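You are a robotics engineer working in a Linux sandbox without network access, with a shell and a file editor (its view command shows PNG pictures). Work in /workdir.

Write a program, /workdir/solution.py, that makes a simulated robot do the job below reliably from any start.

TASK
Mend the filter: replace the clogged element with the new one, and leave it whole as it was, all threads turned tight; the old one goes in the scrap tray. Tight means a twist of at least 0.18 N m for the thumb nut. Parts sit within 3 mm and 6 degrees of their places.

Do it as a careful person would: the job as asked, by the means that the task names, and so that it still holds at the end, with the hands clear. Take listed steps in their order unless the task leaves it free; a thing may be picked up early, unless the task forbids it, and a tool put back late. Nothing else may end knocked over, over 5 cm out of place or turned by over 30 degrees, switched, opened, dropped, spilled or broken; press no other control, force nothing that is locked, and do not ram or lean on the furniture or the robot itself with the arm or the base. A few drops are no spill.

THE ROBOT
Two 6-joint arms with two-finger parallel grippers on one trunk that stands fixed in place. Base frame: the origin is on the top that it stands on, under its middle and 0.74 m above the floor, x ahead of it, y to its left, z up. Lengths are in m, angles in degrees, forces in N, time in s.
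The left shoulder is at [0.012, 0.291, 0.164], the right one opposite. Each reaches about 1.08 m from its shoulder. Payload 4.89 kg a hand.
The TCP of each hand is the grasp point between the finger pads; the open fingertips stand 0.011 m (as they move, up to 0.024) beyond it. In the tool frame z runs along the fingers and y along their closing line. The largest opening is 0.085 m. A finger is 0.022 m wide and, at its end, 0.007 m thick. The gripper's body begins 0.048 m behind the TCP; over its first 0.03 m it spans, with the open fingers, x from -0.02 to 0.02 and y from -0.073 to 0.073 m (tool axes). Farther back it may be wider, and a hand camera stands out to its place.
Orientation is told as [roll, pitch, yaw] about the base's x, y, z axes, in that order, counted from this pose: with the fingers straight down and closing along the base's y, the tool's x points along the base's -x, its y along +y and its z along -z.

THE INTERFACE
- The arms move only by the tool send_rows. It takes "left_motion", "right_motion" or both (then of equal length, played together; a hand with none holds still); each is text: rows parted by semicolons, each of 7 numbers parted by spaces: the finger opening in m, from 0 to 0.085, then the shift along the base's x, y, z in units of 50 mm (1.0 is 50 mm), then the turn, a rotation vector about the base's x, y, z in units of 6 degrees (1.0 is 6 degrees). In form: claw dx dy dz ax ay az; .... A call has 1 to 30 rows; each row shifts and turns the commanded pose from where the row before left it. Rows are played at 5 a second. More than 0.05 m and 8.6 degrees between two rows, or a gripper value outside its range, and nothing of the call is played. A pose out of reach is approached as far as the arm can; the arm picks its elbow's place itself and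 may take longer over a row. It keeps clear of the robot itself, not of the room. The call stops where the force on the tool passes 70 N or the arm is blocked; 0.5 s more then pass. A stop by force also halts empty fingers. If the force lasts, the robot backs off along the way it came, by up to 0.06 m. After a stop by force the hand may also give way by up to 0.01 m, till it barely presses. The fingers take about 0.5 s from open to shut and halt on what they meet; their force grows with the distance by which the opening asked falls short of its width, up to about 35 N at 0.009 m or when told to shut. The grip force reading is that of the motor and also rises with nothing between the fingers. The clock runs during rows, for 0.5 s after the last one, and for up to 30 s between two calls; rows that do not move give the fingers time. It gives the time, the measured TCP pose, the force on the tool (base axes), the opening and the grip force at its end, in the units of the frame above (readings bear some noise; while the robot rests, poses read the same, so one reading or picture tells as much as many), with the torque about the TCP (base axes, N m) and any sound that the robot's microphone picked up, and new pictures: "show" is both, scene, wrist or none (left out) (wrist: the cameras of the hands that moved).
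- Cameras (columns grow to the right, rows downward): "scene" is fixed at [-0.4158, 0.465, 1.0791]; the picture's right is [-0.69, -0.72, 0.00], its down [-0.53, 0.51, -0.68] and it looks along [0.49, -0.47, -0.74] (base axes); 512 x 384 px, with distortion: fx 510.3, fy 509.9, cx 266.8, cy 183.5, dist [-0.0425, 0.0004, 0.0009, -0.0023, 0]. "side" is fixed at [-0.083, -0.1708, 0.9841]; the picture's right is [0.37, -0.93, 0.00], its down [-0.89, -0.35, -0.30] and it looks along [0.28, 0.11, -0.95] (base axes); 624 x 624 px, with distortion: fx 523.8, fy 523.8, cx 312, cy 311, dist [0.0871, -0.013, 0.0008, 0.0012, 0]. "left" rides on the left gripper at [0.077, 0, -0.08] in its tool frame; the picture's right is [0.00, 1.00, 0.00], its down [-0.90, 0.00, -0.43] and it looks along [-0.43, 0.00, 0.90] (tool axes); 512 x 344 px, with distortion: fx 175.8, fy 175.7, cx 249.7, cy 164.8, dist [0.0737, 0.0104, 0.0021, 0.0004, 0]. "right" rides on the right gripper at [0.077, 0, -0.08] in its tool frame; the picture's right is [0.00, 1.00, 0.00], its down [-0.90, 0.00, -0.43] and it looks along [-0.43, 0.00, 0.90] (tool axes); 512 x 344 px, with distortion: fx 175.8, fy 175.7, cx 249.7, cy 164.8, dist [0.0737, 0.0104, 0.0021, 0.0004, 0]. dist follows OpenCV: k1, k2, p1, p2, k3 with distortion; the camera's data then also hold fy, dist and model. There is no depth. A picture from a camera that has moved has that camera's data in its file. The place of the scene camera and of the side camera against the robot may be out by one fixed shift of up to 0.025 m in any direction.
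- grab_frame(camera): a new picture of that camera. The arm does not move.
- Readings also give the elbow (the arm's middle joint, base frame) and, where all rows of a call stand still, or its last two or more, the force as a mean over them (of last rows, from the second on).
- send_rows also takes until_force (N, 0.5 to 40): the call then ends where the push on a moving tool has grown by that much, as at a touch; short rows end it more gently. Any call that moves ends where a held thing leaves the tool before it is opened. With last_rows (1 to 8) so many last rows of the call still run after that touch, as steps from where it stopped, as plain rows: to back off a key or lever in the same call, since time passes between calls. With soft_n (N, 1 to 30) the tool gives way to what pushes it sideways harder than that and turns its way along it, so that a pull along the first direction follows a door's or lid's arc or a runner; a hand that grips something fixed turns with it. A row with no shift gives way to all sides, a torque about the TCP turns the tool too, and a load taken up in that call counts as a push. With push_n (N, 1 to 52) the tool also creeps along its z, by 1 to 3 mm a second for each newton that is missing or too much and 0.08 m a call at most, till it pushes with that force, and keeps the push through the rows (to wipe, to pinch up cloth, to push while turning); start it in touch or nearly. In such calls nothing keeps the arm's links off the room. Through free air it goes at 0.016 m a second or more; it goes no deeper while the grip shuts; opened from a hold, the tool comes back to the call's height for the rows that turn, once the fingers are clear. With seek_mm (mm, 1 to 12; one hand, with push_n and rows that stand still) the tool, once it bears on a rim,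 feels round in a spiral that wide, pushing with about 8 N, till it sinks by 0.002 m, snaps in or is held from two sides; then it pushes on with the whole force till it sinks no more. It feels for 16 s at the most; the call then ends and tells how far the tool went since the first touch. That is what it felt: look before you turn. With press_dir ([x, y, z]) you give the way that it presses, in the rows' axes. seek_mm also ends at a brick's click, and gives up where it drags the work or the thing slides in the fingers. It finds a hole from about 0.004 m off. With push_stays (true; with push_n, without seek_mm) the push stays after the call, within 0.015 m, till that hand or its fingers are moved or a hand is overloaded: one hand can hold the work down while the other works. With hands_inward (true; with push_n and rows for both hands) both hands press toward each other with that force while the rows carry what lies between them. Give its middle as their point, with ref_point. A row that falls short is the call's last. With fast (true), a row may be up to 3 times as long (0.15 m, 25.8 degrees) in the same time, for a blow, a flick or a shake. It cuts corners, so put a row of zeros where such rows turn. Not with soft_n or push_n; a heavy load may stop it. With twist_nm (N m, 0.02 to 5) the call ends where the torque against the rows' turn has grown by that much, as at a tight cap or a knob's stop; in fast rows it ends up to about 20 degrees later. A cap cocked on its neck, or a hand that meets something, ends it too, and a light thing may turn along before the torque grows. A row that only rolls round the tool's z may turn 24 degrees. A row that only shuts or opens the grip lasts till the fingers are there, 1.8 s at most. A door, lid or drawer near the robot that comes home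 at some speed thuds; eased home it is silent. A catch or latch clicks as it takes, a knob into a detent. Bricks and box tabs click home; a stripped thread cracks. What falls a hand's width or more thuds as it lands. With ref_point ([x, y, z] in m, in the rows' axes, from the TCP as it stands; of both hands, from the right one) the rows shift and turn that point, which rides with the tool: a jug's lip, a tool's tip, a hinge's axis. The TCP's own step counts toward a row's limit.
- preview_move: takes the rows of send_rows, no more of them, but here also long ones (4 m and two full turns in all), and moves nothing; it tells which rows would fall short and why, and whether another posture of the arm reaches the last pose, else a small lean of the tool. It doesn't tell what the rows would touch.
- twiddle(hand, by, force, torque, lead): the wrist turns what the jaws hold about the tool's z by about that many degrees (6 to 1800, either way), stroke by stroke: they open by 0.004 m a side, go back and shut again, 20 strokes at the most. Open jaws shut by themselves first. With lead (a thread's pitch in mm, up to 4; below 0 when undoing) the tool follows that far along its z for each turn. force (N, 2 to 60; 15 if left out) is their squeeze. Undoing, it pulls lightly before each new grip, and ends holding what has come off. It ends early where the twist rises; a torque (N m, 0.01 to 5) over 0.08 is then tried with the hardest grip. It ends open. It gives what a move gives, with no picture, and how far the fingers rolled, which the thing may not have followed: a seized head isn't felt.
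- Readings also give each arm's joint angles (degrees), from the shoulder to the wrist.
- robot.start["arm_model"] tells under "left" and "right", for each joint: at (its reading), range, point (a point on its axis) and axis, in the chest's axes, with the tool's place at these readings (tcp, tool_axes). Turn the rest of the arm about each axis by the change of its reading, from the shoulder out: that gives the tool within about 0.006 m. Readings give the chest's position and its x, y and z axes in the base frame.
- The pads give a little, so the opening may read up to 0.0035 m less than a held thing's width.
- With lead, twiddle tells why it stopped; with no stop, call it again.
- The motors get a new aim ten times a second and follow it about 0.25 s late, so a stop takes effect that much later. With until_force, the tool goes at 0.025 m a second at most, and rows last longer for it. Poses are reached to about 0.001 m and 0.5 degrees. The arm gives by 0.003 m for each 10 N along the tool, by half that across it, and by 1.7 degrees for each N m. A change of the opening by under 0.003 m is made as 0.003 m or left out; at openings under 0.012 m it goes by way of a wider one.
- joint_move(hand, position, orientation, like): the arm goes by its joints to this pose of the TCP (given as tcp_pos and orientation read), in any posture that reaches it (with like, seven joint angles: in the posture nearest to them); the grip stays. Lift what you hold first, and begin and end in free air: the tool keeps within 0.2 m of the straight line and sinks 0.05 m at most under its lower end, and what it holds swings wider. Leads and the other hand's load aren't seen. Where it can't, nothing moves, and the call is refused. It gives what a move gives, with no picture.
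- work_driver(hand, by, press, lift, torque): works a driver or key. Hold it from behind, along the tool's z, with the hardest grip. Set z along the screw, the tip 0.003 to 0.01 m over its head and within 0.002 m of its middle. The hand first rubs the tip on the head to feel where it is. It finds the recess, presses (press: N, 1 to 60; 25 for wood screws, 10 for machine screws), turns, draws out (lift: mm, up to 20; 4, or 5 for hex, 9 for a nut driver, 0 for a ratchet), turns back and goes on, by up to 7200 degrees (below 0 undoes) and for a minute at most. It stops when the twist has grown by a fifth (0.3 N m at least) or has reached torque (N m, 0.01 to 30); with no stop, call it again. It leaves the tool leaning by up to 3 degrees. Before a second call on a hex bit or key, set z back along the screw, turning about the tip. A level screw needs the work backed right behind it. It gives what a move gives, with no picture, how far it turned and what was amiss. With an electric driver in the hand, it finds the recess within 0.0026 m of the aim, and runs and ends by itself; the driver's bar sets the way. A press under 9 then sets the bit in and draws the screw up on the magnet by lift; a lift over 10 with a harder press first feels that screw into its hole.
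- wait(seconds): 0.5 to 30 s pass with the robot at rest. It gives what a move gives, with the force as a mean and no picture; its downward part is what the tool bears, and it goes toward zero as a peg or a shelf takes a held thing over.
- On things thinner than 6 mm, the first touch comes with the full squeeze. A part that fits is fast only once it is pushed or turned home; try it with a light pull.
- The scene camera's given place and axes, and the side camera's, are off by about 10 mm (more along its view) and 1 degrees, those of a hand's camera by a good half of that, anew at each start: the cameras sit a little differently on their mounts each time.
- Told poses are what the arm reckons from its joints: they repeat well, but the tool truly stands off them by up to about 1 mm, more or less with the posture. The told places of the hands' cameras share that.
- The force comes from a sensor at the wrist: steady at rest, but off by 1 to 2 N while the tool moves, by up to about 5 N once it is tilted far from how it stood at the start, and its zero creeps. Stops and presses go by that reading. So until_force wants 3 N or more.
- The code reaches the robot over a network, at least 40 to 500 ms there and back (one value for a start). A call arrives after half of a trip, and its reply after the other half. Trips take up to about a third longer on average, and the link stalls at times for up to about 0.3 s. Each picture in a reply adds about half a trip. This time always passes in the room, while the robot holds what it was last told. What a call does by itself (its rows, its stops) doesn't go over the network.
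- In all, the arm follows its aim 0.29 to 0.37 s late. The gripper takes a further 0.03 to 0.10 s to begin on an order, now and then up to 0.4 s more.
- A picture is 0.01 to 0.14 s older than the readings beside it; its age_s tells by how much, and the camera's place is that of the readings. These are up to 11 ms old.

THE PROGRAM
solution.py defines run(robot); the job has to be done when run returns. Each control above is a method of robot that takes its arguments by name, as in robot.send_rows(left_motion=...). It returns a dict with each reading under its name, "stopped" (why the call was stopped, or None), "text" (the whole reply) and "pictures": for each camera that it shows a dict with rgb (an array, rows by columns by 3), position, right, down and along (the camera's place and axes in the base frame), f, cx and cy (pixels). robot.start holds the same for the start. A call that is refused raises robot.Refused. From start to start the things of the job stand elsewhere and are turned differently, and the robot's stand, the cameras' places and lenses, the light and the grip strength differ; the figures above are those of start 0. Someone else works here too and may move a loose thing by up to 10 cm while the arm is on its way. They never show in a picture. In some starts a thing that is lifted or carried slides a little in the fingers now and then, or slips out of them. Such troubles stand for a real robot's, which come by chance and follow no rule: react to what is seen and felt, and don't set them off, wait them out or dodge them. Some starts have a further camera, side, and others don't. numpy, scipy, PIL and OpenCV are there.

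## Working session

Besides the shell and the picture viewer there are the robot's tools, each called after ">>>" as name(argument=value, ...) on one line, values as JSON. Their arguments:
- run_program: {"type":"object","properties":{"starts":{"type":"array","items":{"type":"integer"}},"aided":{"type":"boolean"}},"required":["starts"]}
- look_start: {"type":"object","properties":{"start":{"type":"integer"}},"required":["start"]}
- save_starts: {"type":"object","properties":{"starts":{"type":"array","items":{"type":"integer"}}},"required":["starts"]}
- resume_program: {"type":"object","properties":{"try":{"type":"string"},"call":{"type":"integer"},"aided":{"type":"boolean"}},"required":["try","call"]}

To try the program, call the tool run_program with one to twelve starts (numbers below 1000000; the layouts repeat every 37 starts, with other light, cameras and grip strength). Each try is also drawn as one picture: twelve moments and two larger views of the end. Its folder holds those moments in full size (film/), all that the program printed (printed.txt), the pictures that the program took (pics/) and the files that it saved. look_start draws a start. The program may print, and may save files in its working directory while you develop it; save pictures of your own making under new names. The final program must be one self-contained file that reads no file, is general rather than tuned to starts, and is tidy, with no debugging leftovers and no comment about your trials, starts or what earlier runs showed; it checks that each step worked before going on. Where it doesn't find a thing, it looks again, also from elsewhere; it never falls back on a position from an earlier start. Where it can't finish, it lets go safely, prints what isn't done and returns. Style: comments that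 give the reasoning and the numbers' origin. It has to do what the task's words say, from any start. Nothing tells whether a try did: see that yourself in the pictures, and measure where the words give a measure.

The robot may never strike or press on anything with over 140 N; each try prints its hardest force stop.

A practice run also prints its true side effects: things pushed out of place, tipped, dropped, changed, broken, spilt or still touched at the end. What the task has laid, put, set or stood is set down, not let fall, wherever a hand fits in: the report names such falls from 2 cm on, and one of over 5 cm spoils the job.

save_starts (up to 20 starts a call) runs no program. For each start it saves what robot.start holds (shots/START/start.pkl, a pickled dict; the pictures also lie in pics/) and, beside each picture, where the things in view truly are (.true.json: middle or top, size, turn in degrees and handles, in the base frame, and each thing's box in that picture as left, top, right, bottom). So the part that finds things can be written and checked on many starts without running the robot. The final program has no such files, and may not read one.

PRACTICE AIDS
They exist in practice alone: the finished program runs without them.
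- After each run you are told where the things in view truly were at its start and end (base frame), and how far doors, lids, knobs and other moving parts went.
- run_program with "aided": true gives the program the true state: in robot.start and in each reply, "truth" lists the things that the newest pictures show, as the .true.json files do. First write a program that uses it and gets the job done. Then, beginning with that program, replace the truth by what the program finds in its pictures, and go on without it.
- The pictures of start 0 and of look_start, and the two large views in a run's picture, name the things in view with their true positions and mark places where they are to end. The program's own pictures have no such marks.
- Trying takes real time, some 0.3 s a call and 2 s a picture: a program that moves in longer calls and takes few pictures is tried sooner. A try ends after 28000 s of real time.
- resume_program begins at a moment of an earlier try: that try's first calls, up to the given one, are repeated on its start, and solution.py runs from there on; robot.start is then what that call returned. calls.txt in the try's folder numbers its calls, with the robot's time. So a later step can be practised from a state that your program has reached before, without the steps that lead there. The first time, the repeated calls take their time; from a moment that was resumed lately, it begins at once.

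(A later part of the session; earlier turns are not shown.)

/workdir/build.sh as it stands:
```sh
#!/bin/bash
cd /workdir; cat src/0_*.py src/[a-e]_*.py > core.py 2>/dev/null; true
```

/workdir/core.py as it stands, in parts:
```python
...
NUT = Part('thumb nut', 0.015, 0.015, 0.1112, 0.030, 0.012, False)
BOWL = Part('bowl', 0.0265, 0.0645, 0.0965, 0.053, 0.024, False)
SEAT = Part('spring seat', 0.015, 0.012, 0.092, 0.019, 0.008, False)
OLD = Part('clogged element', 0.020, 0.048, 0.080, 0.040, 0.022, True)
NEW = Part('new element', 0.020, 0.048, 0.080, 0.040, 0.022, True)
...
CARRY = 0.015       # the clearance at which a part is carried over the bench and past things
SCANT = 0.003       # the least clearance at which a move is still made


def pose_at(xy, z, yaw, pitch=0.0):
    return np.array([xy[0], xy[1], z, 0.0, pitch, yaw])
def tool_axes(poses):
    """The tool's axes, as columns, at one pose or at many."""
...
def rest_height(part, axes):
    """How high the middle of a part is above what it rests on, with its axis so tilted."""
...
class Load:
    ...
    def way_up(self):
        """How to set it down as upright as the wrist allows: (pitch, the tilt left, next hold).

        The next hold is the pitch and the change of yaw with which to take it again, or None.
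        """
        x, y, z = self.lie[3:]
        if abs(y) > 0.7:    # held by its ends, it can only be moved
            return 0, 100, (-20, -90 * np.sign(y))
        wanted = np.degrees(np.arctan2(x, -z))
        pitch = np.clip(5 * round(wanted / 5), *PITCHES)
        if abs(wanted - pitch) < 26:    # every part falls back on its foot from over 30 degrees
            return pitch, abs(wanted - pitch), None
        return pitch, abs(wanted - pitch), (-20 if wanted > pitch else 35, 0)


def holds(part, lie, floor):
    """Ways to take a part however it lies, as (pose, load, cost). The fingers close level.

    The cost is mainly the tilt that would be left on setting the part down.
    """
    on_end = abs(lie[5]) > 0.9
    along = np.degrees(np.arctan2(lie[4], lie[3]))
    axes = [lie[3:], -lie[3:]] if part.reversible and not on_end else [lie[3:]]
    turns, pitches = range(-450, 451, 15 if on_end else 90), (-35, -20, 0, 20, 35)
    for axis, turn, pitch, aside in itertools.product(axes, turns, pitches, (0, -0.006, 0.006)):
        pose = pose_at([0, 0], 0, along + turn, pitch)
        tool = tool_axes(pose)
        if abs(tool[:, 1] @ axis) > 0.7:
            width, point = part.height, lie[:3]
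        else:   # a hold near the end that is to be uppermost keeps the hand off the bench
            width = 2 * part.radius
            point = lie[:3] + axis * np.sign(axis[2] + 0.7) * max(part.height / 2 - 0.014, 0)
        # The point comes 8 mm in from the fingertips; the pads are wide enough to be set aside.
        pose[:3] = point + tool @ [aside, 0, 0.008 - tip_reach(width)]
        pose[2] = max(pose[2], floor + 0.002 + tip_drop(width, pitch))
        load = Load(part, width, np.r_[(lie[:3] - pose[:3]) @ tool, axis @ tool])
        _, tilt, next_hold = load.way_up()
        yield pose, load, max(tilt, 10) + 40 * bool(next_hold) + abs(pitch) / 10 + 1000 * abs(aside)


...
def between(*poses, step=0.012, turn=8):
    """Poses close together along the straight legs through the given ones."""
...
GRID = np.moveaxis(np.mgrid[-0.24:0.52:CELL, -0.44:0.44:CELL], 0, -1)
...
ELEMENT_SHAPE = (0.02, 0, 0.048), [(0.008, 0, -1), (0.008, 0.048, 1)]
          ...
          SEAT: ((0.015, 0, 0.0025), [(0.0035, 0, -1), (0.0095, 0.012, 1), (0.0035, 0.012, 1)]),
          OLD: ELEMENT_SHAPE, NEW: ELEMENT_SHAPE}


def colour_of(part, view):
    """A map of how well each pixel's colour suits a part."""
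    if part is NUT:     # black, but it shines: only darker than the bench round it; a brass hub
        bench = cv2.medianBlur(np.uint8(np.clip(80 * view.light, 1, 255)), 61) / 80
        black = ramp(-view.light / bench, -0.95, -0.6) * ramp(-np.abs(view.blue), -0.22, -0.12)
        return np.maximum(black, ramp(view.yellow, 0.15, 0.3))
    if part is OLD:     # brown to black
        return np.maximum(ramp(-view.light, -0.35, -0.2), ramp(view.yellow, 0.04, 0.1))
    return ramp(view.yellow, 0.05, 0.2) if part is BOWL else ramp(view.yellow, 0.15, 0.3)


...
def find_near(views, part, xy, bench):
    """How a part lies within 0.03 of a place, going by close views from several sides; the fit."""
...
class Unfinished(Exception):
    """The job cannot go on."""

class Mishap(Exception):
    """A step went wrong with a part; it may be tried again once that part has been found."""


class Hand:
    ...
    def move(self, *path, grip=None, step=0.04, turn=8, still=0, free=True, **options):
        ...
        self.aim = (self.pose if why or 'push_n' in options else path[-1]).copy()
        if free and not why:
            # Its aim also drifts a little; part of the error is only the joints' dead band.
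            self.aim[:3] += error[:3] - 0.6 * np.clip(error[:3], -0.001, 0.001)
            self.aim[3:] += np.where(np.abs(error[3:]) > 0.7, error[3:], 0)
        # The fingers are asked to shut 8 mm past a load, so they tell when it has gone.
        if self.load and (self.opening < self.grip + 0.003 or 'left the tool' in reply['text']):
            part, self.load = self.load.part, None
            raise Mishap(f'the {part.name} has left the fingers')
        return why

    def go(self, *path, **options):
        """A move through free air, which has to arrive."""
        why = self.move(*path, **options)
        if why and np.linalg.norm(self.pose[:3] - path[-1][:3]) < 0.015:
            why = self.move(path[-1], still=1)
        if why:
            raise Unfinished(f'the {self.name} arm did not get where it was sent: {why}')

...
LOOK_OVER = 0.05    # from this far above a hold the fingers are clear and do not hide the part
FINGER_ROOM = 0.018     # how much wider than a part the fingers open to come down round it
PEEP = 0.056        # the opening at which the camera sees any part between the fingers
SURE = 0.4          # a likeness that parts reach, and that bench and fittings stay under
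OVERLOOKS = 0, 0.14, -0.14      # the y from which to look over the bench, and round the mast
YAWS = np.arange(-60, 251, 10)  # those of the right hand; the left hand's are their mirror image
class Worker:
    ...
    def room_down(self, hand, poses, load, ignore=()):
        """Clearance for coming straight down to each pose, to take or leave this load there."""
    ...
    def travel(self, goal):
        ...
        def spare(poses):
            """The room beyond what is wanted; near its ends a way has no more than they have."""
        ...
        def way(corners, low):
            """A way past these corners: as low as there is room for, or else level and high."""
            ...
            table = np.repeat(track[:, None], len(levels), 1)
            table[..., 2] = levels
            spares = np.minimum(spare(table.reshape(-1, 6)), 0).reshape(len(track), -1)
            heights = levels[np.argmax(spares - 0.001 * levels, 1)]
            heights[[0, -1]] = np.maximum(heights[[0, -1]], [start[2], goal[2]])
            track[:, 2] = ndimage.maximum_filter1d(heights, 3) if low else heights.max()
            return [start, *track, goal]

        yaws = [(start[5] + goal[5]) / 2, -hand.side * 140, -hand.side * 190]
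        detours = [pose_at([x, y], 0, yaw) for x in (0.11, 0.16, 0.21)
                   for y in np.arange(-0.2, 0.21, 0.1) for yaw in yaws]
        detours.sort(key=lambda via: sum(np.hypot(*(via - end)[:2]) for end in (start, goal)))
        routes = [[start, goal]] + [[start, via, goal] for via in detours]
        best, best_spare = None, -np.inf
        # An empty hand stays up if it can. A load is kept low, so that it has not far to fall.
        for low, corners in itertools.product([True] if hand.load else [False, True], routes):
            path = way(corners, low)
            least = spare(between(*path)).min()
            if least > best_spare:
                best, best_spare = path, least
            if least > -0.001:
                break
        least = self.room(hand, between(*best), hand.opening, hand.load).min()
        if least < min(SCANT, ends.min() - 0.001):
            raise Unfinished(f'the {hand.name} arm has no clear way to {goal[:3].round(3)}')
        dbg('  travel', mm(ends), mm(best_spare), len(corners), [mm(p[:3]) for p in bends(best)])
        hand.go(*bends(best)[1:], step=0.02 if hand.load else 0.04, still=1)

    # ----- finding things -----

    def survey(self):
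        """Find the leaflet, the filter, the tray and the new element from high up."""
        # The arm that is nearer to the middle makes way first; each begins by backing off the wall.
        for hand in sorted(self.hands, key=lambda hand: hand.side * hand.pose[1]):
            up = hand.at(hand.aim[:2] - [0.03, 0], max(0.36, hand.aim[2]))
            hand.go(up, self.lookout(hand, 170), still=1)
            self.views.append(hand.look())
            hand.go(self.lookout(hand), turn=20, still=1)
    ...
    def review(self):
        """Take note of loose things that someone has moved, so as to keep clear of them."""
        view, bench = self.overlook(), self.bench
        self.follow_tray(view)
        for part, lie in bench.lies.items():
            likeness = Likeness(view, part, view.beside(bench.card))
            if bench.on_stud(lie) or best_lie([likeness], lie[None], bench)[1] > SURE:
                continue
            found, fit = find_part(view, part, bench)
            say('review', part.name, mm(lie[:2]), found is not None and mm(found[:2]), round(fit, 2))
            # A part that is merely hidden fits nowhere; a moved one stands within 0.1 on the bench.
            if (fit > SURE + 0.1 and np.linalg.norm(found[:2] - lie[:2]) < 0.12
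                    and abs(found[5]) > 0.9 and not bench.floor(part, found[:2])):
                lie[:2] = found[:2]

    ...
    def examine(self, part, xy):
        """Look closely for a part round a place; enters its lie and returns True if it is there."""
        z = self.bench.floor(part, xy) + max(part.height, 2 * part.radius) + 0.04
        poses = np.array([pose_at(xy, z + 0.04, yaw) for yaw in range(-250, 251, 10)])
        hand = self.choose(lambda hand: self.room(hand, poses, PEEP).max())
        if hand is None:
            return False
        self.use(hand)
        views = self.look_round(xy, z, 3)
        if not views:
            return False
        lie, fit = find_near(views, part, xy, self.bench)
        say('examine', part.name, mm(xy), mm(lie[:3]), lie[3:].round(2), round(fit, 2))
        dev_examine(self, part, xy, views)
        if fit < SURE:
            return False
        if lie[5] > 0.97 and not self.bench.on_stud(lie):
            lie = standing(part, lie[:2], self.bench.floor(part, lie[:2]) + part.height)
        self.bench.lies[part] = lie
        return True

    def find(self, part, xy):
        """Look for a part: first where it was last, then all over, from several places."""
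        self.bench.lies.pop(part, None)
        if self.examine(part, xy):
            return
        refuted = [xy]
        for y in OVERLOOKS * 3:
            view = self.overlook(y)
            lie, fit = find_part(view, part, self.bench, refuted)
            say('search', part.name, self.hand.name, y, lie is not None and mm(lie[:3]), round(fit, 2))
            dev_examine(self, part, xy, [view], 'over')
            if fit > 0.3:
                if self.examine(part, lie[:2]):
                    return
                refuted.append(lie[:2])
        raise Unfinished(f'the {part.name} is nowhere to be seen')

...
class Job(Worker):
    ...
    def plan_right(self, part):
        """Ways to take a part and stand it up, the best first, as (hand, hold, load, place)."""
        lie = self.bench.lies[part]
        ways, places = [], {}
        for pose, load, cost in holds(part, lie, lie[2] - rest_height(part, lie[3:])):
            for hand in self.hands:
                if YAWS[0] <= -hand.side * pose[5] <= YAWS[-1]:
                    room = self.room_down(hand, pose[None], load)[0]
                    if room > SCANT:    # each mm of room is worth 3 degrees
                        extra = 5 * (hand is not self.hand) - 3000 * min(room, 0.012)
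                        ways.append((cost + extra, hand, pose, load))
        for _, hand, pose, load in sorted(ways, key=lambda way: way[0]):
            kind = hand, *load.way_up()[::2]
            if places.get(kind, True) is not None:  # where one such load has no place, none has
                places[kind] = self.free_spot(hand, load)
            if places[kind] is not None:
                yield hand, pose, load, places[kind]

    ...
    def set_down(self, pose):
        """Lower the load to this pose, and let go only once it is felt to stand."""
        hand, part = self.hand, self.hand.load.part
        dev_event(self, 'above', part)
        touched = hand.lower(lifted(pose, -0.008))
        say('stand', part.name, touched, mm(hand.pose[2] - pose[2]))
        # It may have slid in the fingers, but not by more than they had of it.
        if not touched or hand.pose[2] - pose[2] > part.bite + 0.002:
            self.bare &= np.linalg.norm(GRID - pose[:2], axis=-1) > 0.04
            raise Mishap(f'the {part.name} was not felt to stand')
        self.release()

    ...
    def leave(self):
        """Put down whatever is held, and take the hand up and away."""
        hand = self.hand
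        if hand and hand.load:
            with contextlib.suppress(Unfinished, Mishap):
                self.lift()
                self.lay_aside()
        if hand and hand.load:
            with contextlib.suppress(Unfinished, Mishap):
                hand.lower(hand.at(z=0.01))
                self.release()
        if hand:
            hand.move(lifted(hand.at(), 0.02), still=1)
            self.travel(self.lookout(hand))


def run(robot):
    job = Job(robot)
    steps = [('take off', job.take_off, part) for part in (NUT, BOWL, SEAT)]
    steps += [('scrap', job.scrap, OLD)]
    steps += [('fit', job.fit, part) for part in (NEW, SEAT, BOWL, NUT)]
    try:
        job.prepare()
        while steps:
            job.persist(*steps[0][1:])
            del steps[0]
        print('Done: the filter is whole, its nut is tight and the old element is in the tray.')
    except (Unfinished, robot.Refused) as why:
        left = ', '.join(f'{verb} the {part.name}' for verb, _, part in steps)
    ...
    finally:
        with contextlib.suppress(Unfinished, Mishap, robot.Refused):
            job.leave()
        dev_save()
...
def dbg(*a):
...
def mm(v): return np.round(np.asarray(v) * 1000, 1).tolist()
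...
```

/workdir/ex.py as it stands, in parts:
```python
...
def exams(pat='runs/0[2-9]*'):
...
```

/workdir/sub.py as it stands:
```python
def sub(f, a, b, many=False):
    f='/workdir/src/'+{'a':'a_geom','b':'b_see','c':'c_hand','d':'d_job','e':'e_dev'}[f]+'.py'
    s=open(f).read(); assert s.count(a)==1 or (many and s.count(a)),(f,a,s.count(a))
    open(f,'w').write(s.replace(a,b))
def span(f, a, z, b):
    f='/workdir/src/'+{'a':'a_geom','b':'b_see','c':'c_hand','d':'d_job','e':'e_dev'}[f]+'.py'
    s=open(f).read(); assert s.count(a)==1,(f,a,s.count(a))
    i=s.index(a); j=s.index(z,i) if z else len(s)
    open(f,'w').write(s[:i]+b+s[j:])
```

```bash
cd /workdir; python3 - <<'E'
from sub import *
sub('b','''def colour_of(part, view):''','''# Likenesses between what each part reaches when partly hidden and what the filter's fittings reach.
SURE = {NUT: 0.53, BOWL: 0.42, SEAT: 0.65, OLD: 0.4, NEW: 0.65}


def colour_of(part, view):''')
sub('b','''          OLD: ELEMENT_SHAPE, NEW: ELEMENT_SHAPE}


# Like''','''          OLD: ELEMENT_SHAPE, NEW: ELEMENT_SHAPE}
# Like''')
sub('d','''SURE = 0.4          # a likeness that parts reach, and that bench and fittings stay under
''','')
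sub('d','bench)[1] > SURE:','bench)[1] > SURE[part]:')
sub('d','fit > SURE + 0.1 and','fit > SURE[part] and')
sub('d','if fit < SURE:','if fit < SURE[part]:')
sub('d','            if fit > 0.3:\n','            if fit > 0.3:\n')
# mishaps
sub('c','''class Mishap(Exception):
    """A step went wrong with a part; it may be tried again once that part has been found."""''','''class Mishap(Unfinished):
    """A step went wrong, but may be tried again once its part has been found."""''')
sub('c','''            raise Unfinished(f'the {self.name} arm did not get where it was sent: {why}')''','''            trouble = Mishap if np.linalg.norm(self.force) < 40 else Unfinished
            raise trouble(f'the {self.name} arm did not get where it was sent: {why}')''')
sub('c','''            trouble = Mishap if np.linalg.norm(self.force) < 40 else Unfinished
            raise trouble(f''','''            raise Mishap(f''')
sub('d','suppress(Unfinished, Mishap)','suppress(Unfinished)',True)
sub('d','suppress(Unfinished, Mishap, robot.Refused)','suppress(Unfinished, robot.Refused)')
span('d','        yaws = [(start[5] + goal[5]) / 2','        dbg(\'  travel','''        yaws = [(start[5] + goal[5]) / 2, -hand.side * 140, -hand.side * 190]
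        vias = [pose_at([x, y], 0, yaw) for x in (0.11, 0.16, 0.21)
                for y in np.arange(-0.2, 0.21, 0.1) for yaw in yaws]
        vias.sort(key=lambda via: sum(np.hypot(*(via - end)[:2]) for end in (start, goal)))
        routes = [[]] + [[via] for via in vias]
        if start[4] or goal[4]:     # a leaning hand gets past things best by standing up first
            first, last = (pose_at(end, 0, end[5]) for end in (start, goal))
            routes = [each for via in routes for each in ([first, *via, last], via)]
        best, best_cost = None, np.inf
        # An empty hand stays up if it can. A load is kept low, so that it has not far to fall.
        for low, route in itertools.product([True] if hand.load else [False, True], routes):
            path = np.array(way([start, *route, goal], low))
            climb = path[:, 2].max() - max(start[2], goal[2])
            cost = climb + 100 * max(0, -0.001 - spare(between(*path)).min())
            if cost < best_cost:
                best, best_cost = path, cost
            if cost < (0.02 if hand.load else 0.08):
                break
        least = self.room(hand, between(*best), hand.opening, hand.load).min()
        if least < min(SCANT, ends.min() - 0.001):
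            self.shun(goal)
            raise Mishap(f'the {hand.name} arm has no clear way to {goal[:3].round(3)}')
''')
sub('d',"mm(best_spare), len(corners),","mm(best_cost), mm(least),")
sub('d','''    # ----- finding things -----
''','''    def shun(self, place):
        """Stand no more parts round this place."""
        self.bare &= np.linalg.norm(GRID - place[:2], axis=-1) > 0.04

    # ----- finding things -----
''')
sub('d','''            self.bare &= np.linalg.norm(GRID - pose[:2], axis=-1) > 0.04
''','''            self.shun(pose)
''')
# rough holds
sub('a','if abs(y) > 0.7:    # held by its ends, it can only be moved','if abs(y) > SKEW:   # held askew or by its ends, it can only be moved')
sub('a','''SCANT = 0.003       # the least clearance at which a move is still made
''','''SCANT = 0.003       # the least clearance at which a move is still made
FINGER_ROOM = 0.018     # how much wider than a part the fingers open to come down round it
SKEW = 0.4          # the sine of the angle by which the pads can square a part up as they shut
''')
sub('d','''FINGER_ROOM = 0.018     # how much wider than a part the fingers open to come down round it
''','')
span('a','    on_end = abs(lie[5]) > 0.9','        pose[:3] = point','''    along = np.degrees(np.arctan2(lie[4], lie[3]))
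    axes = [lie[3:], -lie[3:]] if part.reversible and abs(lie[5]) < 0.9 else [lie[3:]]
    turns, pitches, shifts = range(-450, 451, 15), (-35, -20, 0, 20, 35), (0, -0.007, 0.007)
    for axis, turn, pitch, aside in itertools.product(axes, turns, pitches, shifts):
        pose = pose_at([0, 0], 0, along + turn, pitch)
        tool = tool_axes(pose)
        skew = min(abs(tool[:, 1] @ axis), 1)
        width = 2 * part.radius * np.sqrt(1 - skew ** 2) + part.height * skew
        if width + FINGER_ROOM > 0.085:
            continue
        point = lie[:3]
        if skew < SKEW:     # a hold near the end that is to be uppermost keeps the hand off the bench
            point = point + axis * np.sign(axis[2] + 0.7) * max(part.height / 2 - 0.014, 0)
        # The point comes 8 mm in from the fingertips; the pads are wide enough to be set aside.
''')
sub('a','''        yield pose, load, max(tilt, 10) + 40 * bool(next_hold) + abs(pitch) / 10 + 1000 * abs(aside)''','''        awkward = abs(pitch) / 10 + 1000 * abs(aside) + 100 * min(skew, 1 - skew)
        yield pose, load, max(tilt, 10) + 40 * bool(next_hold) + awkward''')
span('d','        ways, places = [], {}','        for _, hand, pose, load in sorted','''        ways, places = [], {}
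        for pose, load, cost in holds(part, lie, lie[2] - rest_height(part, lie[3:])):
            for hand in self.hands:
                if YAWS[0] <= -hand.side * pose[5] <= YAWS[-1]:
                    room = self.room_down(hand, pose[None], load)[0]
                    if room > 0:    # the fingers come down by touch; each mm is worth 3 degrees
                        extra = 5 * (hand is not self.hand) - 3000 * min(room, 0.012)
                        ways.append((cost + extra, hand, pose, load))
''')
E
./build.sh; cat > t6.py <<'E'
from ex import *
import time,sys
class R:
    start=pickle.load(open(sorted(glob.glob('shots/*/start.pkl'))[0],'rb'))
def job_of(e):
    j=Job(R); j.bench=e['bench']; j.bare=e['bare'].copy() if e['bare'] is not None else np.ones(GRID.shape[:2],bool); return j
if __name__=='__main__':
  for e in exams('runs/0*'):
    if e['id'] not in sys.argv[1:]: continue
    j=job_of(e); lie,fit=find_near(e['views'],e['part'],e['xy'],j.bench); j.bench.lies[e['part']]=lie
    t=time.time(); print(e['id'],e['part'].name,mm(lie[:3]),lie[3:].round(2))
    for hand,pose,load,place in itertools.islice(j.plan_right(e["part"]),2):
        print('   ',hand.name,mm(pose[:3]),pose[4:].round(),mm(load.width),mm(j.room_down(hand,pose[None],load)),np.round(load.way_up()[:2]),mm(place[:3]),place[4:].round(),round(time.time()-t,1))
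E
python3 t6.py 029_12_1 030_14_1 031_26_8 031_26_9 030_19_9 030_19_11 031_27_8 029_5_9 030_13_1
```

```text
029_12_1 clogged element [54.2, 55.1, 24.7] [ 0.42 -0.82  0.39]
    left [52.6, 52.6, 36.8] [ -20. -123.] 62.4 [4.0] [  0 100] [210.1, 156.5, 34.8] [  0. -30.] 4.8
    left [52.6, 52.6, 36.8] [ -20. -123.] 62.4 [4.0] [  0 100] [220.5, 130.6, 34.8] [  0. -50.] 4.8
029_5_9 new element [66.3, 73.8, 20.1] [ 0.95 -0.31  0.01]
    left [89.2, 66.3, 28.2] [ -35. -198.] 40.0 [5.5] [50.  4.] [27.8, -108.5, 50.1] [ 50. -50.] 4.6
    right [89.2, 66.3, 28.2] [-35. 162.] 40.0 [5.5] [50.  4.] [18.9, -119.0, 50.1] [ 50. 210.] 4.6
030_13_1 thumb nut [85.9, 116.2, 8.2] [-0.09 -0.04  1.  ]
    left [74.1, 117.2, 27.3] [-20.  -5.] 30.7 [11.5] [-15.   0.] [49.9, 137.8, 28.2] [-15. -10.] 2.4
    left [74.1, 117.2, 27.3] [  20. -185.] 30.7 [11.4] [15.  0.] [51.2, 130.9, 28.2] [  15. -150.] 2.5
030_14_1 thumb nut [271.0, 29.7, 14.0] [-0.89  0.45 -0.04]
    right [256.7, 32.7, 26.2] [ 35. 168.] 32.9 [0.9] [-35.  22.] [176.8, 105.6, 31.3] [-35. -60.] 2.6
    left [256.7, 32.7, 26.2] [  35. -192.] 32.9 [0.9] [-35.  22.] [183.2, 105.6, 31.3] [ -35. -120.] 2.9
030_19_9 bowl [227.3, -6.5, 25.7] [0.94 0.34 0.02]
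    left [248.4, 1.2, 37.8] [20. 20.] 53.0 [11.2] [-35.  34.] [191.0, -130.8, 66.9] [ -35. -110.] 0.5
    right [248.4, 1.2, 37.8] [20. 20.] 53.0 [11.2] [-35.  34.] [203.5, 102.9, 66.9] [-35. 100.] 0.6
030_19_11 bowl [174.2, -150.2, 25.0] [-0.33 -0.94 -0.03]
    left [167.8, -168.8, 38.7] [  35. -109.] 53.0 [0.6] [-35.  22.] [184.0, 104.7, 62.9] [ -35. -130.] 0.4
    left [169.0, -165.3, 38.6] [  20. -109.] 53.0 [10.4] [-35.  37.] [192.7, -126.1, 62.6] [ -35. -110.] 0.5
031_26_8 spring seat [225.8, -81.7, 11.0] [ 0.64  0.54 -0.55]
    right [211.4, -84.2, 27.3] [ 35. 190.] 32.3 [3.8] [  0 100] [34.0, 185.7, 31.7] [  0. 140.] 2.6
    right [214.1, -83.7, 27.5] [ 20. 190.] 32.3 [2.5] [  0 100] [31.8, 187.5, 30.3] [  0. 140.] 2.8
031_26_9 spring seat [225.8, -81.7, 11.7] [ 0.64  0.54 -0.54]
    right [211.4, -84.2, 27.9] [ 35. 190.] 32.3 [4.1] [  0 100] [34.0, 185.7, 31.7] [  0. 140.] 2.5
    right [214.1, -83.7, 28.2] [ 20. 190.] 32.3 [2.7] [  0 100] [31.8, 187.5, 30.4] [  0. 140.] 2.8
031_27_8 clogged element [166.7, -1.5, 19.1] [ 0.67 -0.74  0.09]
    left [166.7, -1.5, 29.6] [   0. -108.] 61.6 [7.2] [  0 100] [264.0, 268.0, 32.6] [  0. -30.] 7.9
    right [166.7, -1.5, 29.6] [ 0. 72.] 61.6 [7.2] [  0 100] [60.0, 208.0, 32.6] [  0. 120.] 8.0
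```

```bash
cd /workdir; (cat core.py; echo; echo 'SEED, RATE = 0, 0.45'; cat f_carry.py) > solution.py; cat > rs.sh <<'E'
#!/bin/bash
# recovery summary: only the tail of failed runs
for d in /workdir/runs/$1*; do if ! grep -q "^Done" $d/printed.txt; then echo "== $(basename $d)"; grep -h "^FAULT\|^MISHAP\|^examine\|^search\|^set right\|^review\|^wiggled\|^tray True\|^stand" $d/log.txt | uniq | tail -${2:-12} | cut -c1-130; fi; done
E
```

```text
(no output)
```

>>> run_program(starts=[23,24,26,27,29,30,31,32], aided=true)

```text
start 23: the program ran to its end; ended at 960 s after 410 calls; force stops 0; side effects: none; picture: runs/032_start23/film.png
truly, at the start (base frame, m): new element middle [0.011, 0.118, 0.024], turned 178.0 degrees; spring seat middle [0.145, -0.01, 0.086], turned -90.0 degrees; filter bowl middle [0.145, -0.01, 0.064], turned -90.0 degrees; thumb nut middle [0.145, -0.01, 0.104], turned -90.0 degrees; clogged element middle [0.145, -0.01, 0.056], turned -90.0 degrees; light switch rocker middle [0.534, 0.2, 0.453], turned to 7.0 degrees (shut -7.0, open 7.0); filter leaflet middle [0.353, 0.033, 0.133], turned -93.0 degrees
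truly, at the end (base frame, m): new element middle [0.145, -0.01, 0.056], turned 177.0 degrees; spring seat middle [0.164, -0.061, 0.016], turned -62.0 degrees; filter bowl middle [0.096, 0.112, 0.032], turned -90.0 degrees; thumb nut middle [0.179, 0.088, 0.008], turned 23.0 degrees; clogged element middle [0.103, -0.231, 0.028], turned 47.0 degrees; scrap tray top [0.102, -0.234, 0.004], turned -58.0 degrees; filter leaflet middle [0.353, 0.033, 0.133], turned -93.0 degrees; light switch rocker middle [0.534, 0.2, 0.453], turned to 7.0 degrees (shut -7.0, open 7.0)
truly, parts that move: light switch rocker turns from -7 (shut) to 7 (open) degrees: 7 at the start, 7 to 7 on the way, 7 at the end
FAULT spring seat [151.7, -77.7, 86.9]
Trying again: the spring seat has left the fingers.
FAULT clogged element [138.8, -45.3, 171.5]
Trying again: the clogged element has left the fingers.
FAULT clogged element [81.5, -122.2, 81.9]
Trying again: the clogged element has left the fingers.
FAULT spring seat [145.2, -56.5, 145.1]
Trying again: the spring seat has left the fingers.
Stopped: the spring seat is nowhere to be seen. Not done: fit the spring seat, fit the bowl, fit the thumb nut.

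start 24: the program ran to its end; ended at 829 s after 457 calls; force stops 0; side effects: none; picture: runs/032_start24/film.png
truly, at the start (base frame, m): new element middle [0.161, 0.147, 0.024], turned -160.0 degrees; spring seat middle [0.145, -0.01, 0.086], turned -90.0 degrees; filter bowl middle [0.145, -0.01, 0.064], turned -90.0 degrees; thumb nut middle [0.145, -0.01, 0.104], turned -90.0 degrees; clogged element middle [0.145, -0.01, 0.056], turned -90.0 degrees; scrap tray top [0.184, -0.178, 0.004], turned -103.0 degrees; filter leaflet middle [0.393, 0.031, 0.133], turned -84.0 degrees
truly, at the end (base frame, m): new element middle [0.145, -0.009, 0.056], turned -160.0 degrees; spring seat middle [0.145, -0.009, 0.086], turned -36.0 degrees; filter bowl middle [0.145, -0.009, 0.064], turned -90.0 degrees; thumb nut middle [0.145, -0.01, 0.104], turned -3.0 degrees; clogged element middle [0.186, -0.168, 0.028], turned -90.0 degrees; scrap tray top [0.184, -0.178, 0.004], turned -103.0 degrees; scrap tray middle [0.184, -0.178, 0.013], turned -103.0 degrees; filter leaflet middle [0.393, 0.031, 0.133], turned -84.0 degrees
FAULT thumb nut [217.4, -7.9, 62.0]
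Trying again: the thumb nut has left the fingers.
FAULT spring seat [200.2, -40.7, 87.1]
Trying again: the spring seat has left the fingers.
FAULT thumb nut [176.8, -1.6, 149.6]
Trying again: the thumb nut has left the fingers.
Done: the filter is whole, its nut is tight and the old element is in the tray.

start 26: the program ran to its end; ended at 397 s after 241 calls; force stops 0; side effects: ff bowl on the floor; picture: runs/032_start26/film.png
truly, at the start (base frame, m): new element middle [0.016, 0.118, 0.024], turned -178.0 degrees; spring seat middle [0.095, 0.04, 0.086], turned -90.0 degrees; filter bowl middle [0.095, 0.04, 0.064], turned -90.0 degrees; thumb nut middle [0.095, 0.04, 0.104], turned -90.0 degrees; clogged element middle [0.095, 0.04, 0.056], turned -90.0 degrees; scrap tray top [0.102, -0.23, 0.004], turned -65.0 degrees; filter leaflet middle [0.32, -0.014, 0.133], turned -81.0 degrees
truly, at the end (base frame, m): new element middle [0.016, 0.118, 0.024], turned -178.0 degrees; spring seat middle [0.095, 0.04, 0.086], turned -90.0 degrees; filter bowl middle [-0.085, 0.132, -0.713], turned -35.0 degrees; thumb nut middle [0.108, 0.148, 0.008], turned -84.0 degrees; clogged element middle [0.095, 0.04, 0.056], turned -90.0 degrees; scrap tray top [0.102, -0.231, 0.004], turned -65.0 degrees; filter leaflet middle [0.32, -0.014, 0.133], turned -81.0 degrees
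FAULT bowl [95.2, -47.2, 184.0]
   ! 345.9 [95.3, -47.1, 183.9] heard: thud
Trying again: the bowl has left the fingers.
   ! 348.5 [94.9, -46.7, 233.7] heard: thud
Stopped: the bowl is nowhere to be seen. Not done: take off the bowl, take off the spring seat, scrap the clogged element, fit the new element, fit the spring seat, fit the bowl, fit the thumb nut.

start 27: the program ran to its end; ended at 739 s after 340 calls; force stops 0; side effects: none; picture: runs/032_start27/film.png
truly, at the start (base frame, m): new element middle [0.15, 0.191, 0.024], turned -137.0 degrees; filter bowl middle [0.145, 0.09, 0.064], turned -90.0 degrees; thumb nut middle [0.145, 0.09, 0.104], turned -90.0 degrees; clogged element middle [0.145, 0.09, 0.056], turned -90.0 degrees; scrap tray top [0.149, -0.169, 0.004], turned -98.0 degrees; light switch rocker middle [0.534, 0.3, 0.453], turned to 7.0 degrees (shut -7.0, open 7.0); filter leaflet middle [0.377, -0.003, 0.133], turned -85.0 degrees
truly, at the end (base frame, m): new element middle [0.15, 0.191, 0.024], turned -137.0 degrees; spring seat middle [0.058, -0.124, 0.006], turned -72.0 degrees; filter bowl middle [0.144, -0.032, 0.032], turned -97.0 degrees; thumb nut middle [0.06, 0.125, 0.008], turned 120.0 degrees; clogged element middle [0.145, 0.09, 0.056], turned -90.0 degrees; scrap tray top [0.149, -0.169, 0.004], turned -98.0 degrees; scrap tray middle [0.149, -0.169, 0.013], turned -98.0 degrees; filter leaflet middle [0.377, -0.003, 0.133], turned -85.0 degrees
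truly, parts that move: light switch rocker turns from -7 (shut) to 7 (open) degrees: 7 at the start, 7 to 7 on the way, 7 at the end
FAULT bowl [143.8, -32.6, 75.7]
FAULT spring seat [160.9, 82.4, 151.5]
Trying again: the spring seat has left the fingers.
FAULT spring seat [39.5, -131.3, 48.6]
Trying again: the spring seat has left the fingers.
   ! 714.2 [53.0, -129.7, 48.0] stopped in row 19 (right hand): the held thing left the tool; the commanded pose is now the measured one
Trying again: the spring seat has left the fingers.
Trying again: the right arm did not get where it was sent: it fell short.
Trying again: the right arm did not get where it was sent: it fell short.
Trying again: the right arm did not get where it was sent: it fell short.
Stopped: the right arm did not get where it was sent: it fell short. Not done: take off the spring seat, scrap the clogged element, fit the new element, fit the spring seat, fit the bowl, fit the thumb nut.

start 29: the program ran to its end; ended at 1004 s after 474 calls; force stops 0; side effects: none; picture: runs/032_start29/film.png
truly, at the start (base frame, m): new element middle [0.152, 0.138, 0.024], turned 90.0 degrees; spring seat middle [0.145, -0.01, 0.086], turned -90.0 degrees; filter bowl middle [0.145, -0.01, 0.064], turned -90.0 degrees; thumb nut middle [0.145, -0.01, 0.104], turned -90.0 degrees; clogged element middle [0.145, -0.01, 0.056], turned -90.0 degrees; scrap tray top [0.088, -0.214, 0.004], turned -111.0 degrees; light switch rocker middle [0.534, 0.2, 0.453], turned to 7.0 degrees (shut -7.0, open 7.0); filter leaflet middle [0.35, -0.026, 0.133], turned -86.0 degrees
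truly, at the end (base frame, m): new element middle [0.145, -0.01, 0.056], turned 69.0 degrees; spring seat middle [0.145, -0.01, 0.086], turned -120.0 degrees; filter bowl middle [0.145, -0.01, 0.064], turned -84.0 degrees; thumb nut middle [0.145, -0.01, 0.104], turned -70.0 degrees; clogged element middle [0.087, -0.184, 0.028], turned -89.0 degrees; scrap tray top [0.088, -0.214, 0.004], turned -111.0 degrees; light switch rocker middle [0.534, 0.2, 0.453], turned to 7.0 degrees (shut -7.0, open 7.0); filter leaflet middle [0.35, -0.026, 0.133], turned -86.0 degrees
truly, parts that move: light switch rocker turns from -7 (shut) to 7 (open) degrees: 7 at the start, 7 to 7 on the way, 7 at the end
FAULT thumb nut [174.6, -78.5, 105.1]
Trying again: the thumb nut has left the fingers.
FAULT thumb nut [181.5, -121.7, 41.6]
Trying again: the thumb nut has left the fingers.
FAULT bowl [75.6, 83.5, 80.3]
Trying again: the left arm did not get where it was sent: it fell short.
FAULT bowl [72.7, 87.8, 95.6]
Trying again: the bowl has left the fingers.
FAULT spring seat [169.9, -111.1, 61.5]
Trying again: the spring seat has left the fingers.
FAULT spring seat [181.9, -104.3, 44.9]
Trying again: the spring seat has left the fingers.
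Done: the filter is whole, its nut is tight and the old element is in the tray.

start 30: the program ran to its end; ended at 1135 s after 500 calls; force stops 0; side effects: none; picture: runs/032_start30/film.png
truly, at the start (base frame, m): new element middle [0.133, 0.141, 0.024], turned 177.0 degrees; spring seat middle [0.145, -0.01, 0.086], turned -90.0 degrees; filter bowl middle [0.145, -0.01, 0.064], turned -90.0 degrees; thumb nut middle [0.145, -0.01, 0.104], turned -90.0 degrees; clogged element middle [0.145, -0.01, 0.056], turned -90.0 degrees; scrap tray top [0.097, -0.179, 0.004], turned -114.0 degrees; filter leaflet middle [0.356, -0.098, 0.133], turned -89.0 degrees
truly, at the end (base frame, m): new element middle [0.146, -0.01, 0.056], turned -125.0 degrees; spring seat middle [0.145, -0.009, 0.086], turned -91.0 degrees; filter bowl middle [0.145, -0.01, 0.064], turned -79.0 degrees; thumb nut middle [0.145, -0.01, 0.104], turned 139.0 degrees; clogged element middle [0.099, -0.175, 0.028], turned -89.0 degrees; scrap tray top [0.097, -0.179, 0.004], turned -114.0 degrees; filter leaflet middle [0.356, -0.098, 0.133], turned -89.0 degrees; scrap tray middle [0.097, -0.179, 0.013], turned -114.0 degrees
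FAULT thumb nut [188.2, 60.2, 75.4]
Trying again: the thumb nut has left the fingers.
Trying again: the fingers met something on the way down to the thumb nut.
FAULT thumb nut [194.2, 124.6, 41.9]
Trying again: the thumb nut has left the fingers.
FAULT new element [141.5, 30.6, 168.6]
Trying again: the new element has left the fingers.
FAULT new element [8.5, 92.2, 90.6]
Trying again: the new element has left the fingers.
FAULT bowl [35.7, -86.7, 132.0]
Trying again: the bowl has left the fingers.
Done: the filter is whole, its nut is tight and the old element is in the tray.

start 31: the program ran to its end; ended at 961 s after 515 calls; force stops 0; side effects: none; picture: runs/032_start31/film.png
truly, at the start (base frame, m): new element middle [0.199, 0.259, 0.024], turned 66.0 degrees; spring seat middle [0.145, -0.01, 0.086], turned -90.0 degrees; filter bowl middle [0.145, -0.01, 0.064], turned -90.0 degrees; thumb nut middle [0.145, -0.01, 0.104], turned -90.0 degrees; clogged element middle [0.145, -0.01, 0.056], turned -90.0 degrees; scrap tray top [0.046, -0.265, 0.004], turned -77.0 degrees; filter leaflet middle [0.363, -0.097, 0.133], turned -84.0 degrees
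truly, at the end (base frame, m): new element middle [0.145, -0.01, 0.056], turned 66.0 degrees; spring seat middle [0.145, -0.01, 0.086], turned -109.0 degrees; filter bowl middle [0.145, -0.009, 0.064], turned 36.0 degrees; thumb nut middle [0.163, -0.088, 0.015], turned -74.0 degrees; clogged element middle [0.05, -0.266, 0.028], turned 67.0 degrees; scrap tray top [0.046, -0.265, 0.004], turned -77.0 degrees; filter leaflet middle [0.363, -0.097, 0.133], turned -84.0 degrees; scrap tray middle [0.046, -0.265, 0.013], turned -77.0 degrees
FAULT bowl [121.2, 61.2, 130.7]
Trying again: the bowl has left the fingers.
Trying again: neither arm can get at the bowl.
   ! 396.9 [109.6, 107.0, 73.2] stopped in row 16 (right hand): the held thing left the tool; the commanded pose is now the measured one
Trying again: the bowl has left the fingers.
FAULT bowl [103.7, 105.6, 77.2]
Trying again: the bowl has left the fingers.
FAULT spring seat [79.7, -73.1, 60.4]
Trying again: the spring seat has left the fingers.
FAULT clogged element [127.3, -56.6, 153.4]
Trying again: the clogged element has left the fingers.
FAULT thumb nut [143.7, -86.8, 84.7]
Trying again: the thumb nut has left the fingers.
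Trying again: the fingers did not find the thumb nut.
Stopped: the thumb nut is nowhere to be seen. Not done: fit the thumb nut.

start 32: the program ran to its end; ended at 749 s after 392 calls; force stops 0; side effects: none; picture: runs/032_start32/film.png
truly, at the start (base frame, m): new element middle [0.035, 0.186, 0.024], turned -79.0 degrees; spring seat middle [0.145, 0.09, 0.086], turned -90.0 degrees; filter bowl middle [0.145, 0.09, 0.064], turned -90.0 degrees; thumb nut middle [0.145, 0.09, 0.104], turned -90.0 degrees; clogged element middle [0.145, 0.09, 0.056], turned -90.0 degrees; scrap tray top [0.148, -0.163, 0.004], turned -93.0 degrees; light switch rocker middle [0.534, 0.3, 0.453], turned to 7.0 degrees (shut -7.0, open 7.0); filter leaflet middle [0.37, -0.006, 0.133], turned -89.0 degrees
truly, at the end (base frame, m): new element middle [0.035, 0.186, 0.024], turned -79.0 degrees; spring seat middle [0.199, 0.139, 0.009], turned 147.0 degrees; filter bowl middle [0.144, 0.209, 0.032], turned 169.0 degrees; thumb nut middle [0.181, -0.008, 0.008], turned -65.0 degrees; clogged element middle [0.145, 0.09, 0.056], turned -90.0 degrees; scrap tray top [0.148, -0.163, 0.004], turned -93.0 degrees; filter leaflet middle [0.37, -0.006, 0.133], turned -89.0 degrees; light switch rocker middle [0.534, 0.3, 0.453], turned to 7.0 degrees (shut -7.0, open 7.0)
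truly, parts that move: light switch rocker turns from -7 (shut) to 7 (open) degrees: 7 at the start, 7 to 7 on the way, 7 at the end
FAULT thumb nut [176.4, 1.6, 67.8]
Trying again: the thumb nut has left the fingers.
FAULT thumb nut [179.7, -7.7, 41.7]
Trying again: the thumb nut has left the fingers.
FAULT bowl [144.5, 160.9, 109.3]
Trying again: the bowl has left the fingers.
   ! 580.8 [196.5, 140.3, 76.9] stopped in row 15 (right hand): the held thing left the tool; the commanded pose is now the measured one
Trying again: the spring seat has left the fingers.
Trying again: the fingers did not find the spring seat.
Trying again: the fingers did not find the spring seat.
Trying again: the fingers did not find the spring seat.
Trying again: the fingers did not find the spring seat.
Trying again: the fingers did not find the spring seat.
Stopped: the fingers did not find the spring seat. Not done: take off the spring seat, scrap the clogged element, fit the new element, fit the spring seat, fit the bowl, fit the thumb nut.
```

```bash
cd /workdir; ./rs.sh 032 16; grep -B4 -A1 "^MISHAP the right arm did not" runs/032_start27/log.txt | grep -v "^        true" | head -12 | cut -c1-330
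```

```text
== 032_start23
search spring seat left 0.14 [146.5, 35.3, 17.2] 0.37
examine spring seat [146.5, 35.3] [142.6, 8.3, 83.7] [ 0.03 -0.07 -1.  ] 0.43
search spring seat left -0.14 [163.4, -5.0, 95.3] 0.46
examine spring seat [163.4, -5.0] [153.0, -8.3, 92.8] [-0.82 -0.16 -0.55] 0.39
search spring seat left 0 [112.1, 39.8, 11.9] 0.34
examine spring seat [112.1, 39.8] [112.2, 38.2, 12.3] [-0.68 -0.34  0.64] 0.37
search spring seat left 0.14 [153.9, -72.4, 6.1] 0.35
examine spring seat [153.9, -72.4] [164.7, -61.4, 16.1] [ 0.68  0.08 -0.72] 0.5
search spring seat left -0.14 [175.7, -68.0, 15.3] 0.35
examine spring seat [175.7, -68.0] [148.1, -54.4, 17.4] [ 0.95  0.06 -0.32] 0.31
search spring seat left 0 [149.4, -40.7, 48.4] 0.32
examine spring seat [149.4, -40.7] [164.6, -60.5, 16.8] [ 0.68  0.05 -0.73] 0.41
search spring seat left 0.14 [171.0, 47.6, 10.6] 0.31
examine spring seat [171.0, 47.6] [147.6, 35.0, 17.3] [ 0.72 -0.21 -0.66] 0.42
search spring seat left -0.14 [123.5, -31.3, 51.6] 0.36
examine spring seat [123.5, -31.3] [137.8, -11.9, 89.8] [ 0.83  0.27 -0.48] 0.4
== 032_start26
stand thumb nut True -0.5
FAULT bowl [95.2, -47.2, 184.0]
MISHAP the bowl has left the fingers
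examine bowl [94.9, -46.7] [104.4, -22.5, 23.9] [-0.99  0.15 -0.01] 0.19
search bowl left 0 [113.3, 32.1, 67.8] 0.28
search bowl left 0.14 [112.1, 55.1, 63.1] 0.24
search bowl left -0.14 [103.7, 18.2, 75.0] 0.26
search bowl left 0 [118.6, 31.3, 74.8] 0.3
search bowl left 0.14 [111.6, 57.4, 64.1] 0.25
search bowl left -0.14 [110.0, 12.9, 65.1] 0.23
search bowl left 0 [119.2, 32.4, 75.0] 0.29
search bowl left 0.14 [139.4, -194.1, 41.6] 0.28
search bowl left -0.14 [103.6, 18.4, 75.0] 0.28
== 032_start27
FAULT spring seat [39.5, -131.3, 48.6]
MISHAP the spring seat has left the fingers
examine spring seat [39.3, -131.4] [72.6, -123.1, 5.7] [ 0.03  0.   -1.  ] 1.08
set right spring seat left [64.2, -126.2, 27.1] [  0. -35.  20.] 0.030106821071527175 [50. 97.] [250.8, 276.3, 25.0] [   0.   50. 
set right spring seat right [77.9, -124.0, 27.4] [  0. -20. 170.] 0.030106821071527175 [ 50. 108.] [41.7, -131.2, 24.9] [  0.  50.
stand spring seat True 0.7
examine spring seat [59.8, -127.8] [75.7, -125.0, 5.8] [-0.01  0.01 -1.  ] 1.1
set right spring seat right [66.8, -125.8, 27.4] [  0. -35.   5.] 0.0301195352924161 [50. 94.] [39.6, -131.6, 25.3] [  0.  50. 190
stand spring seat True 0.4
examine spring seat [61.1, -126.7] [80.6, -122.4, 5.7] [-0.01  0.03 -1.  ] 1.09
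set right spring seat right [66.2, -125.5, 27.1] [  0. -35.  12.] 0.03035565995894991 [50. 95.] [40.3, -131.5, 31.0] [  0.  50. 19
stand spring seat True 0.9
examine spring seat [60.8, -128.6] [81.3, -128.3, 5.8] [ 0.03 -0.02 -1.  ] 1.1
set right spring seat right [72.3, -128.5, 27.2] [  0. -35.   1.] 0.030221183993239635 [50. 97.] [39.8, -131.6, 25.0] [  0.  50. 1
MISHAP the spring seat has left the fingers
MISHAP the right arm did not get where it was sent: it fell short
== 032_start31
examine thumb nut [162.2, -87.5] [161.6, -88.0, 13.1] [1.   0.   0.01] 0.55
set right thumb nut right [163.5, -94.7, 29.3] [  0.   0. 105.] 0.022258332752903093 [  0 100] [185.9, -119.5, 31.2] [ 0.  0. 30.]
MISHAP the fingers did not find the thumb nut
examine thumb nut [161.6, -88.0] [161.4, -87.7, 12.9] [ 0.95  0.32 -0.04] 0.48
search thumb nut right 0 [130.4, 378.6, 16.8] 0.36
search thumb nut right 0.14 [161.3, -86.1, 16.7] 0.6
examine thumb nut [161.3, -86.1] [161.6, -88.0, 12.4] [ 0.95  0.3  -0.03] 0.52
search thumb nut right -0.14 [23.7, 50.5, 16.7] 0.42
search thumb nut right 0 [-12.9, -420.7, 16.8] 0.37
search thumb nut right 0.14 [161.9, -85.4, 16.8] 0.59
examine thumb nut [161.9, -85.4] [161.4, -87.9, 12.7] [ 0.96  0.29 -0.05] 0.48
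search thumb nut right -0.14 [18.8, 52.4, 16.7] 0.41
search thumb nut right 0 [-17.9, -434.5, 16.7] 0.3
search thumb nut right 0.14 [161.7, -85.5, 16.7] 0.61
examine thumb nut [161.7, -85.5] [161.6, -88.3, 13.7] [ 0.95  0.3  -0.05] 0.51
search thumb nut right -0.14 [20.0, 51.3, 16.7] 0.41
== 032_start32
examine bowl [47.4, -139.3] [42.6, -137.6, 25.4] [ 0.98  0.2  -0.03] 0.73
set right bowl right [64.7, -133.1, 36.6] [  0. -20. 191.] 0.053000000000000005 [50. 21.] [141.3, 209.0, 64.7] [  0.  50. 160.]
stand bowl True -0.1
examine bowl [143.6, 208.1] [125.9, 214.7, 31.8] [0.   0.01 1.  ] 0.8
stand bowl True 0.4
MISHAP the spring seat has left the fingers
examine spring seat [196.6, 140.3] [199.1, 139.8, 9.7] [ 0.2  -0.04  0.98] 0.86
MISHAP the fingers did not find the spring seat
examine spring seat [198.1, 140.5] [199.1, 140.3, 9.6] [0.23 0.05 0.97] 0.87
MISHAP the fingers did not find the spring seat
examine spring seat [198.3, 140.4] [199.2, 140.2, 10.1] [0.23 0.04 0.97] 0.88
MISHAP the fingers did not find the spring seat
examine spring seat [198.5, 139.9] [198.9, 139.9, 9.5] [0.23 0.06 0.97] 0.88
MISHAP the fingers did not find the spring seat
examine spring seat [198.3, 139.9] [199.2, 139.0, 9.8] [0.22 0.05 0.97] 0.88
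MISHAP the fingers did not find the spring seat
  travel [11.5, 14.0] 6.4 11.5 [[72.3, -128.7, 42.0], [72.3, -128.7, 42.0], [72.3, -128.7, 48.3], [72.3, -128.7, 48.3], [39.8, -131.6, 48.3], [39.8, -131.6, 48.3], [39.8, -131.6, 42.0], [39.8, -131.6, 40.0]]
    r 714.2 [53.0, -129.7, 48.0] [-0.3, 0.0, 108.9] err [13.2, 1.9, 8.0] F [-0.1, 0.7, 0.4] Tz 0.02 op 0.011  stopped in row 19 (right hand): the held thing left the tool; the commanded pose is now the measured one
MISHAP the spring seat has left the fingers
    r 715.9 [53.0, -130.2, 76.9] [0.1, 29.5, 109.1] err [0.0, -0.5, -21.1] F [-1.1, -0.8, 1.0] Tz 0.11 op 0.011  right hand out of reach, approached as far as the arm can: row 5 (row 5: the arm would meet the robot's body; short by 0.006 m and 6.0 degrees)
MISHAP the right arm did not get where it was sent: it fell short
    r 716.8 [52.8, -130.4, 77.8] [-0.4, 29.7, 108.9] err [-0.2, -0.2, -49.1] F [-1.1, -1.1, 1.0] Tz 0.12 op 0.011  right hand out of reach, approached as far as the arm can: row 1 (row 1: the arm would meet the robot's body; short by 0.012 m and 5.0 degrees)
MISHAP the right arm did not get where it was sent: it fell short
    r 717.7 [52.8, -130.4, 77.8] [-0.4, 29.7, 108.8] err [0.0, 0.0, -50.0] F [-1.1, -1.2, 1.0] Tz 0.12 op 0.011  right hand out of reach, approached as far as the arm can: row 1 (row 1: the arm would meet the robot's body; short by 0.012 m and 5.0 degrees)
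MISHAP the right arm did not get where it was sent: it fell short
    r 718.6 [52.8, -130.4, 77.8] [-0.4, 29.7, 108.8] err [0.0, 0.0, -20.0] F [-1.0, -1.1, 0.9] Tz 0.11 op 0.011  right hand out of reach, approached as far as the arm can: row 1 (row 1: the arm would meet the robot's body; short by 0.007 m and 7.0 degrees)
```

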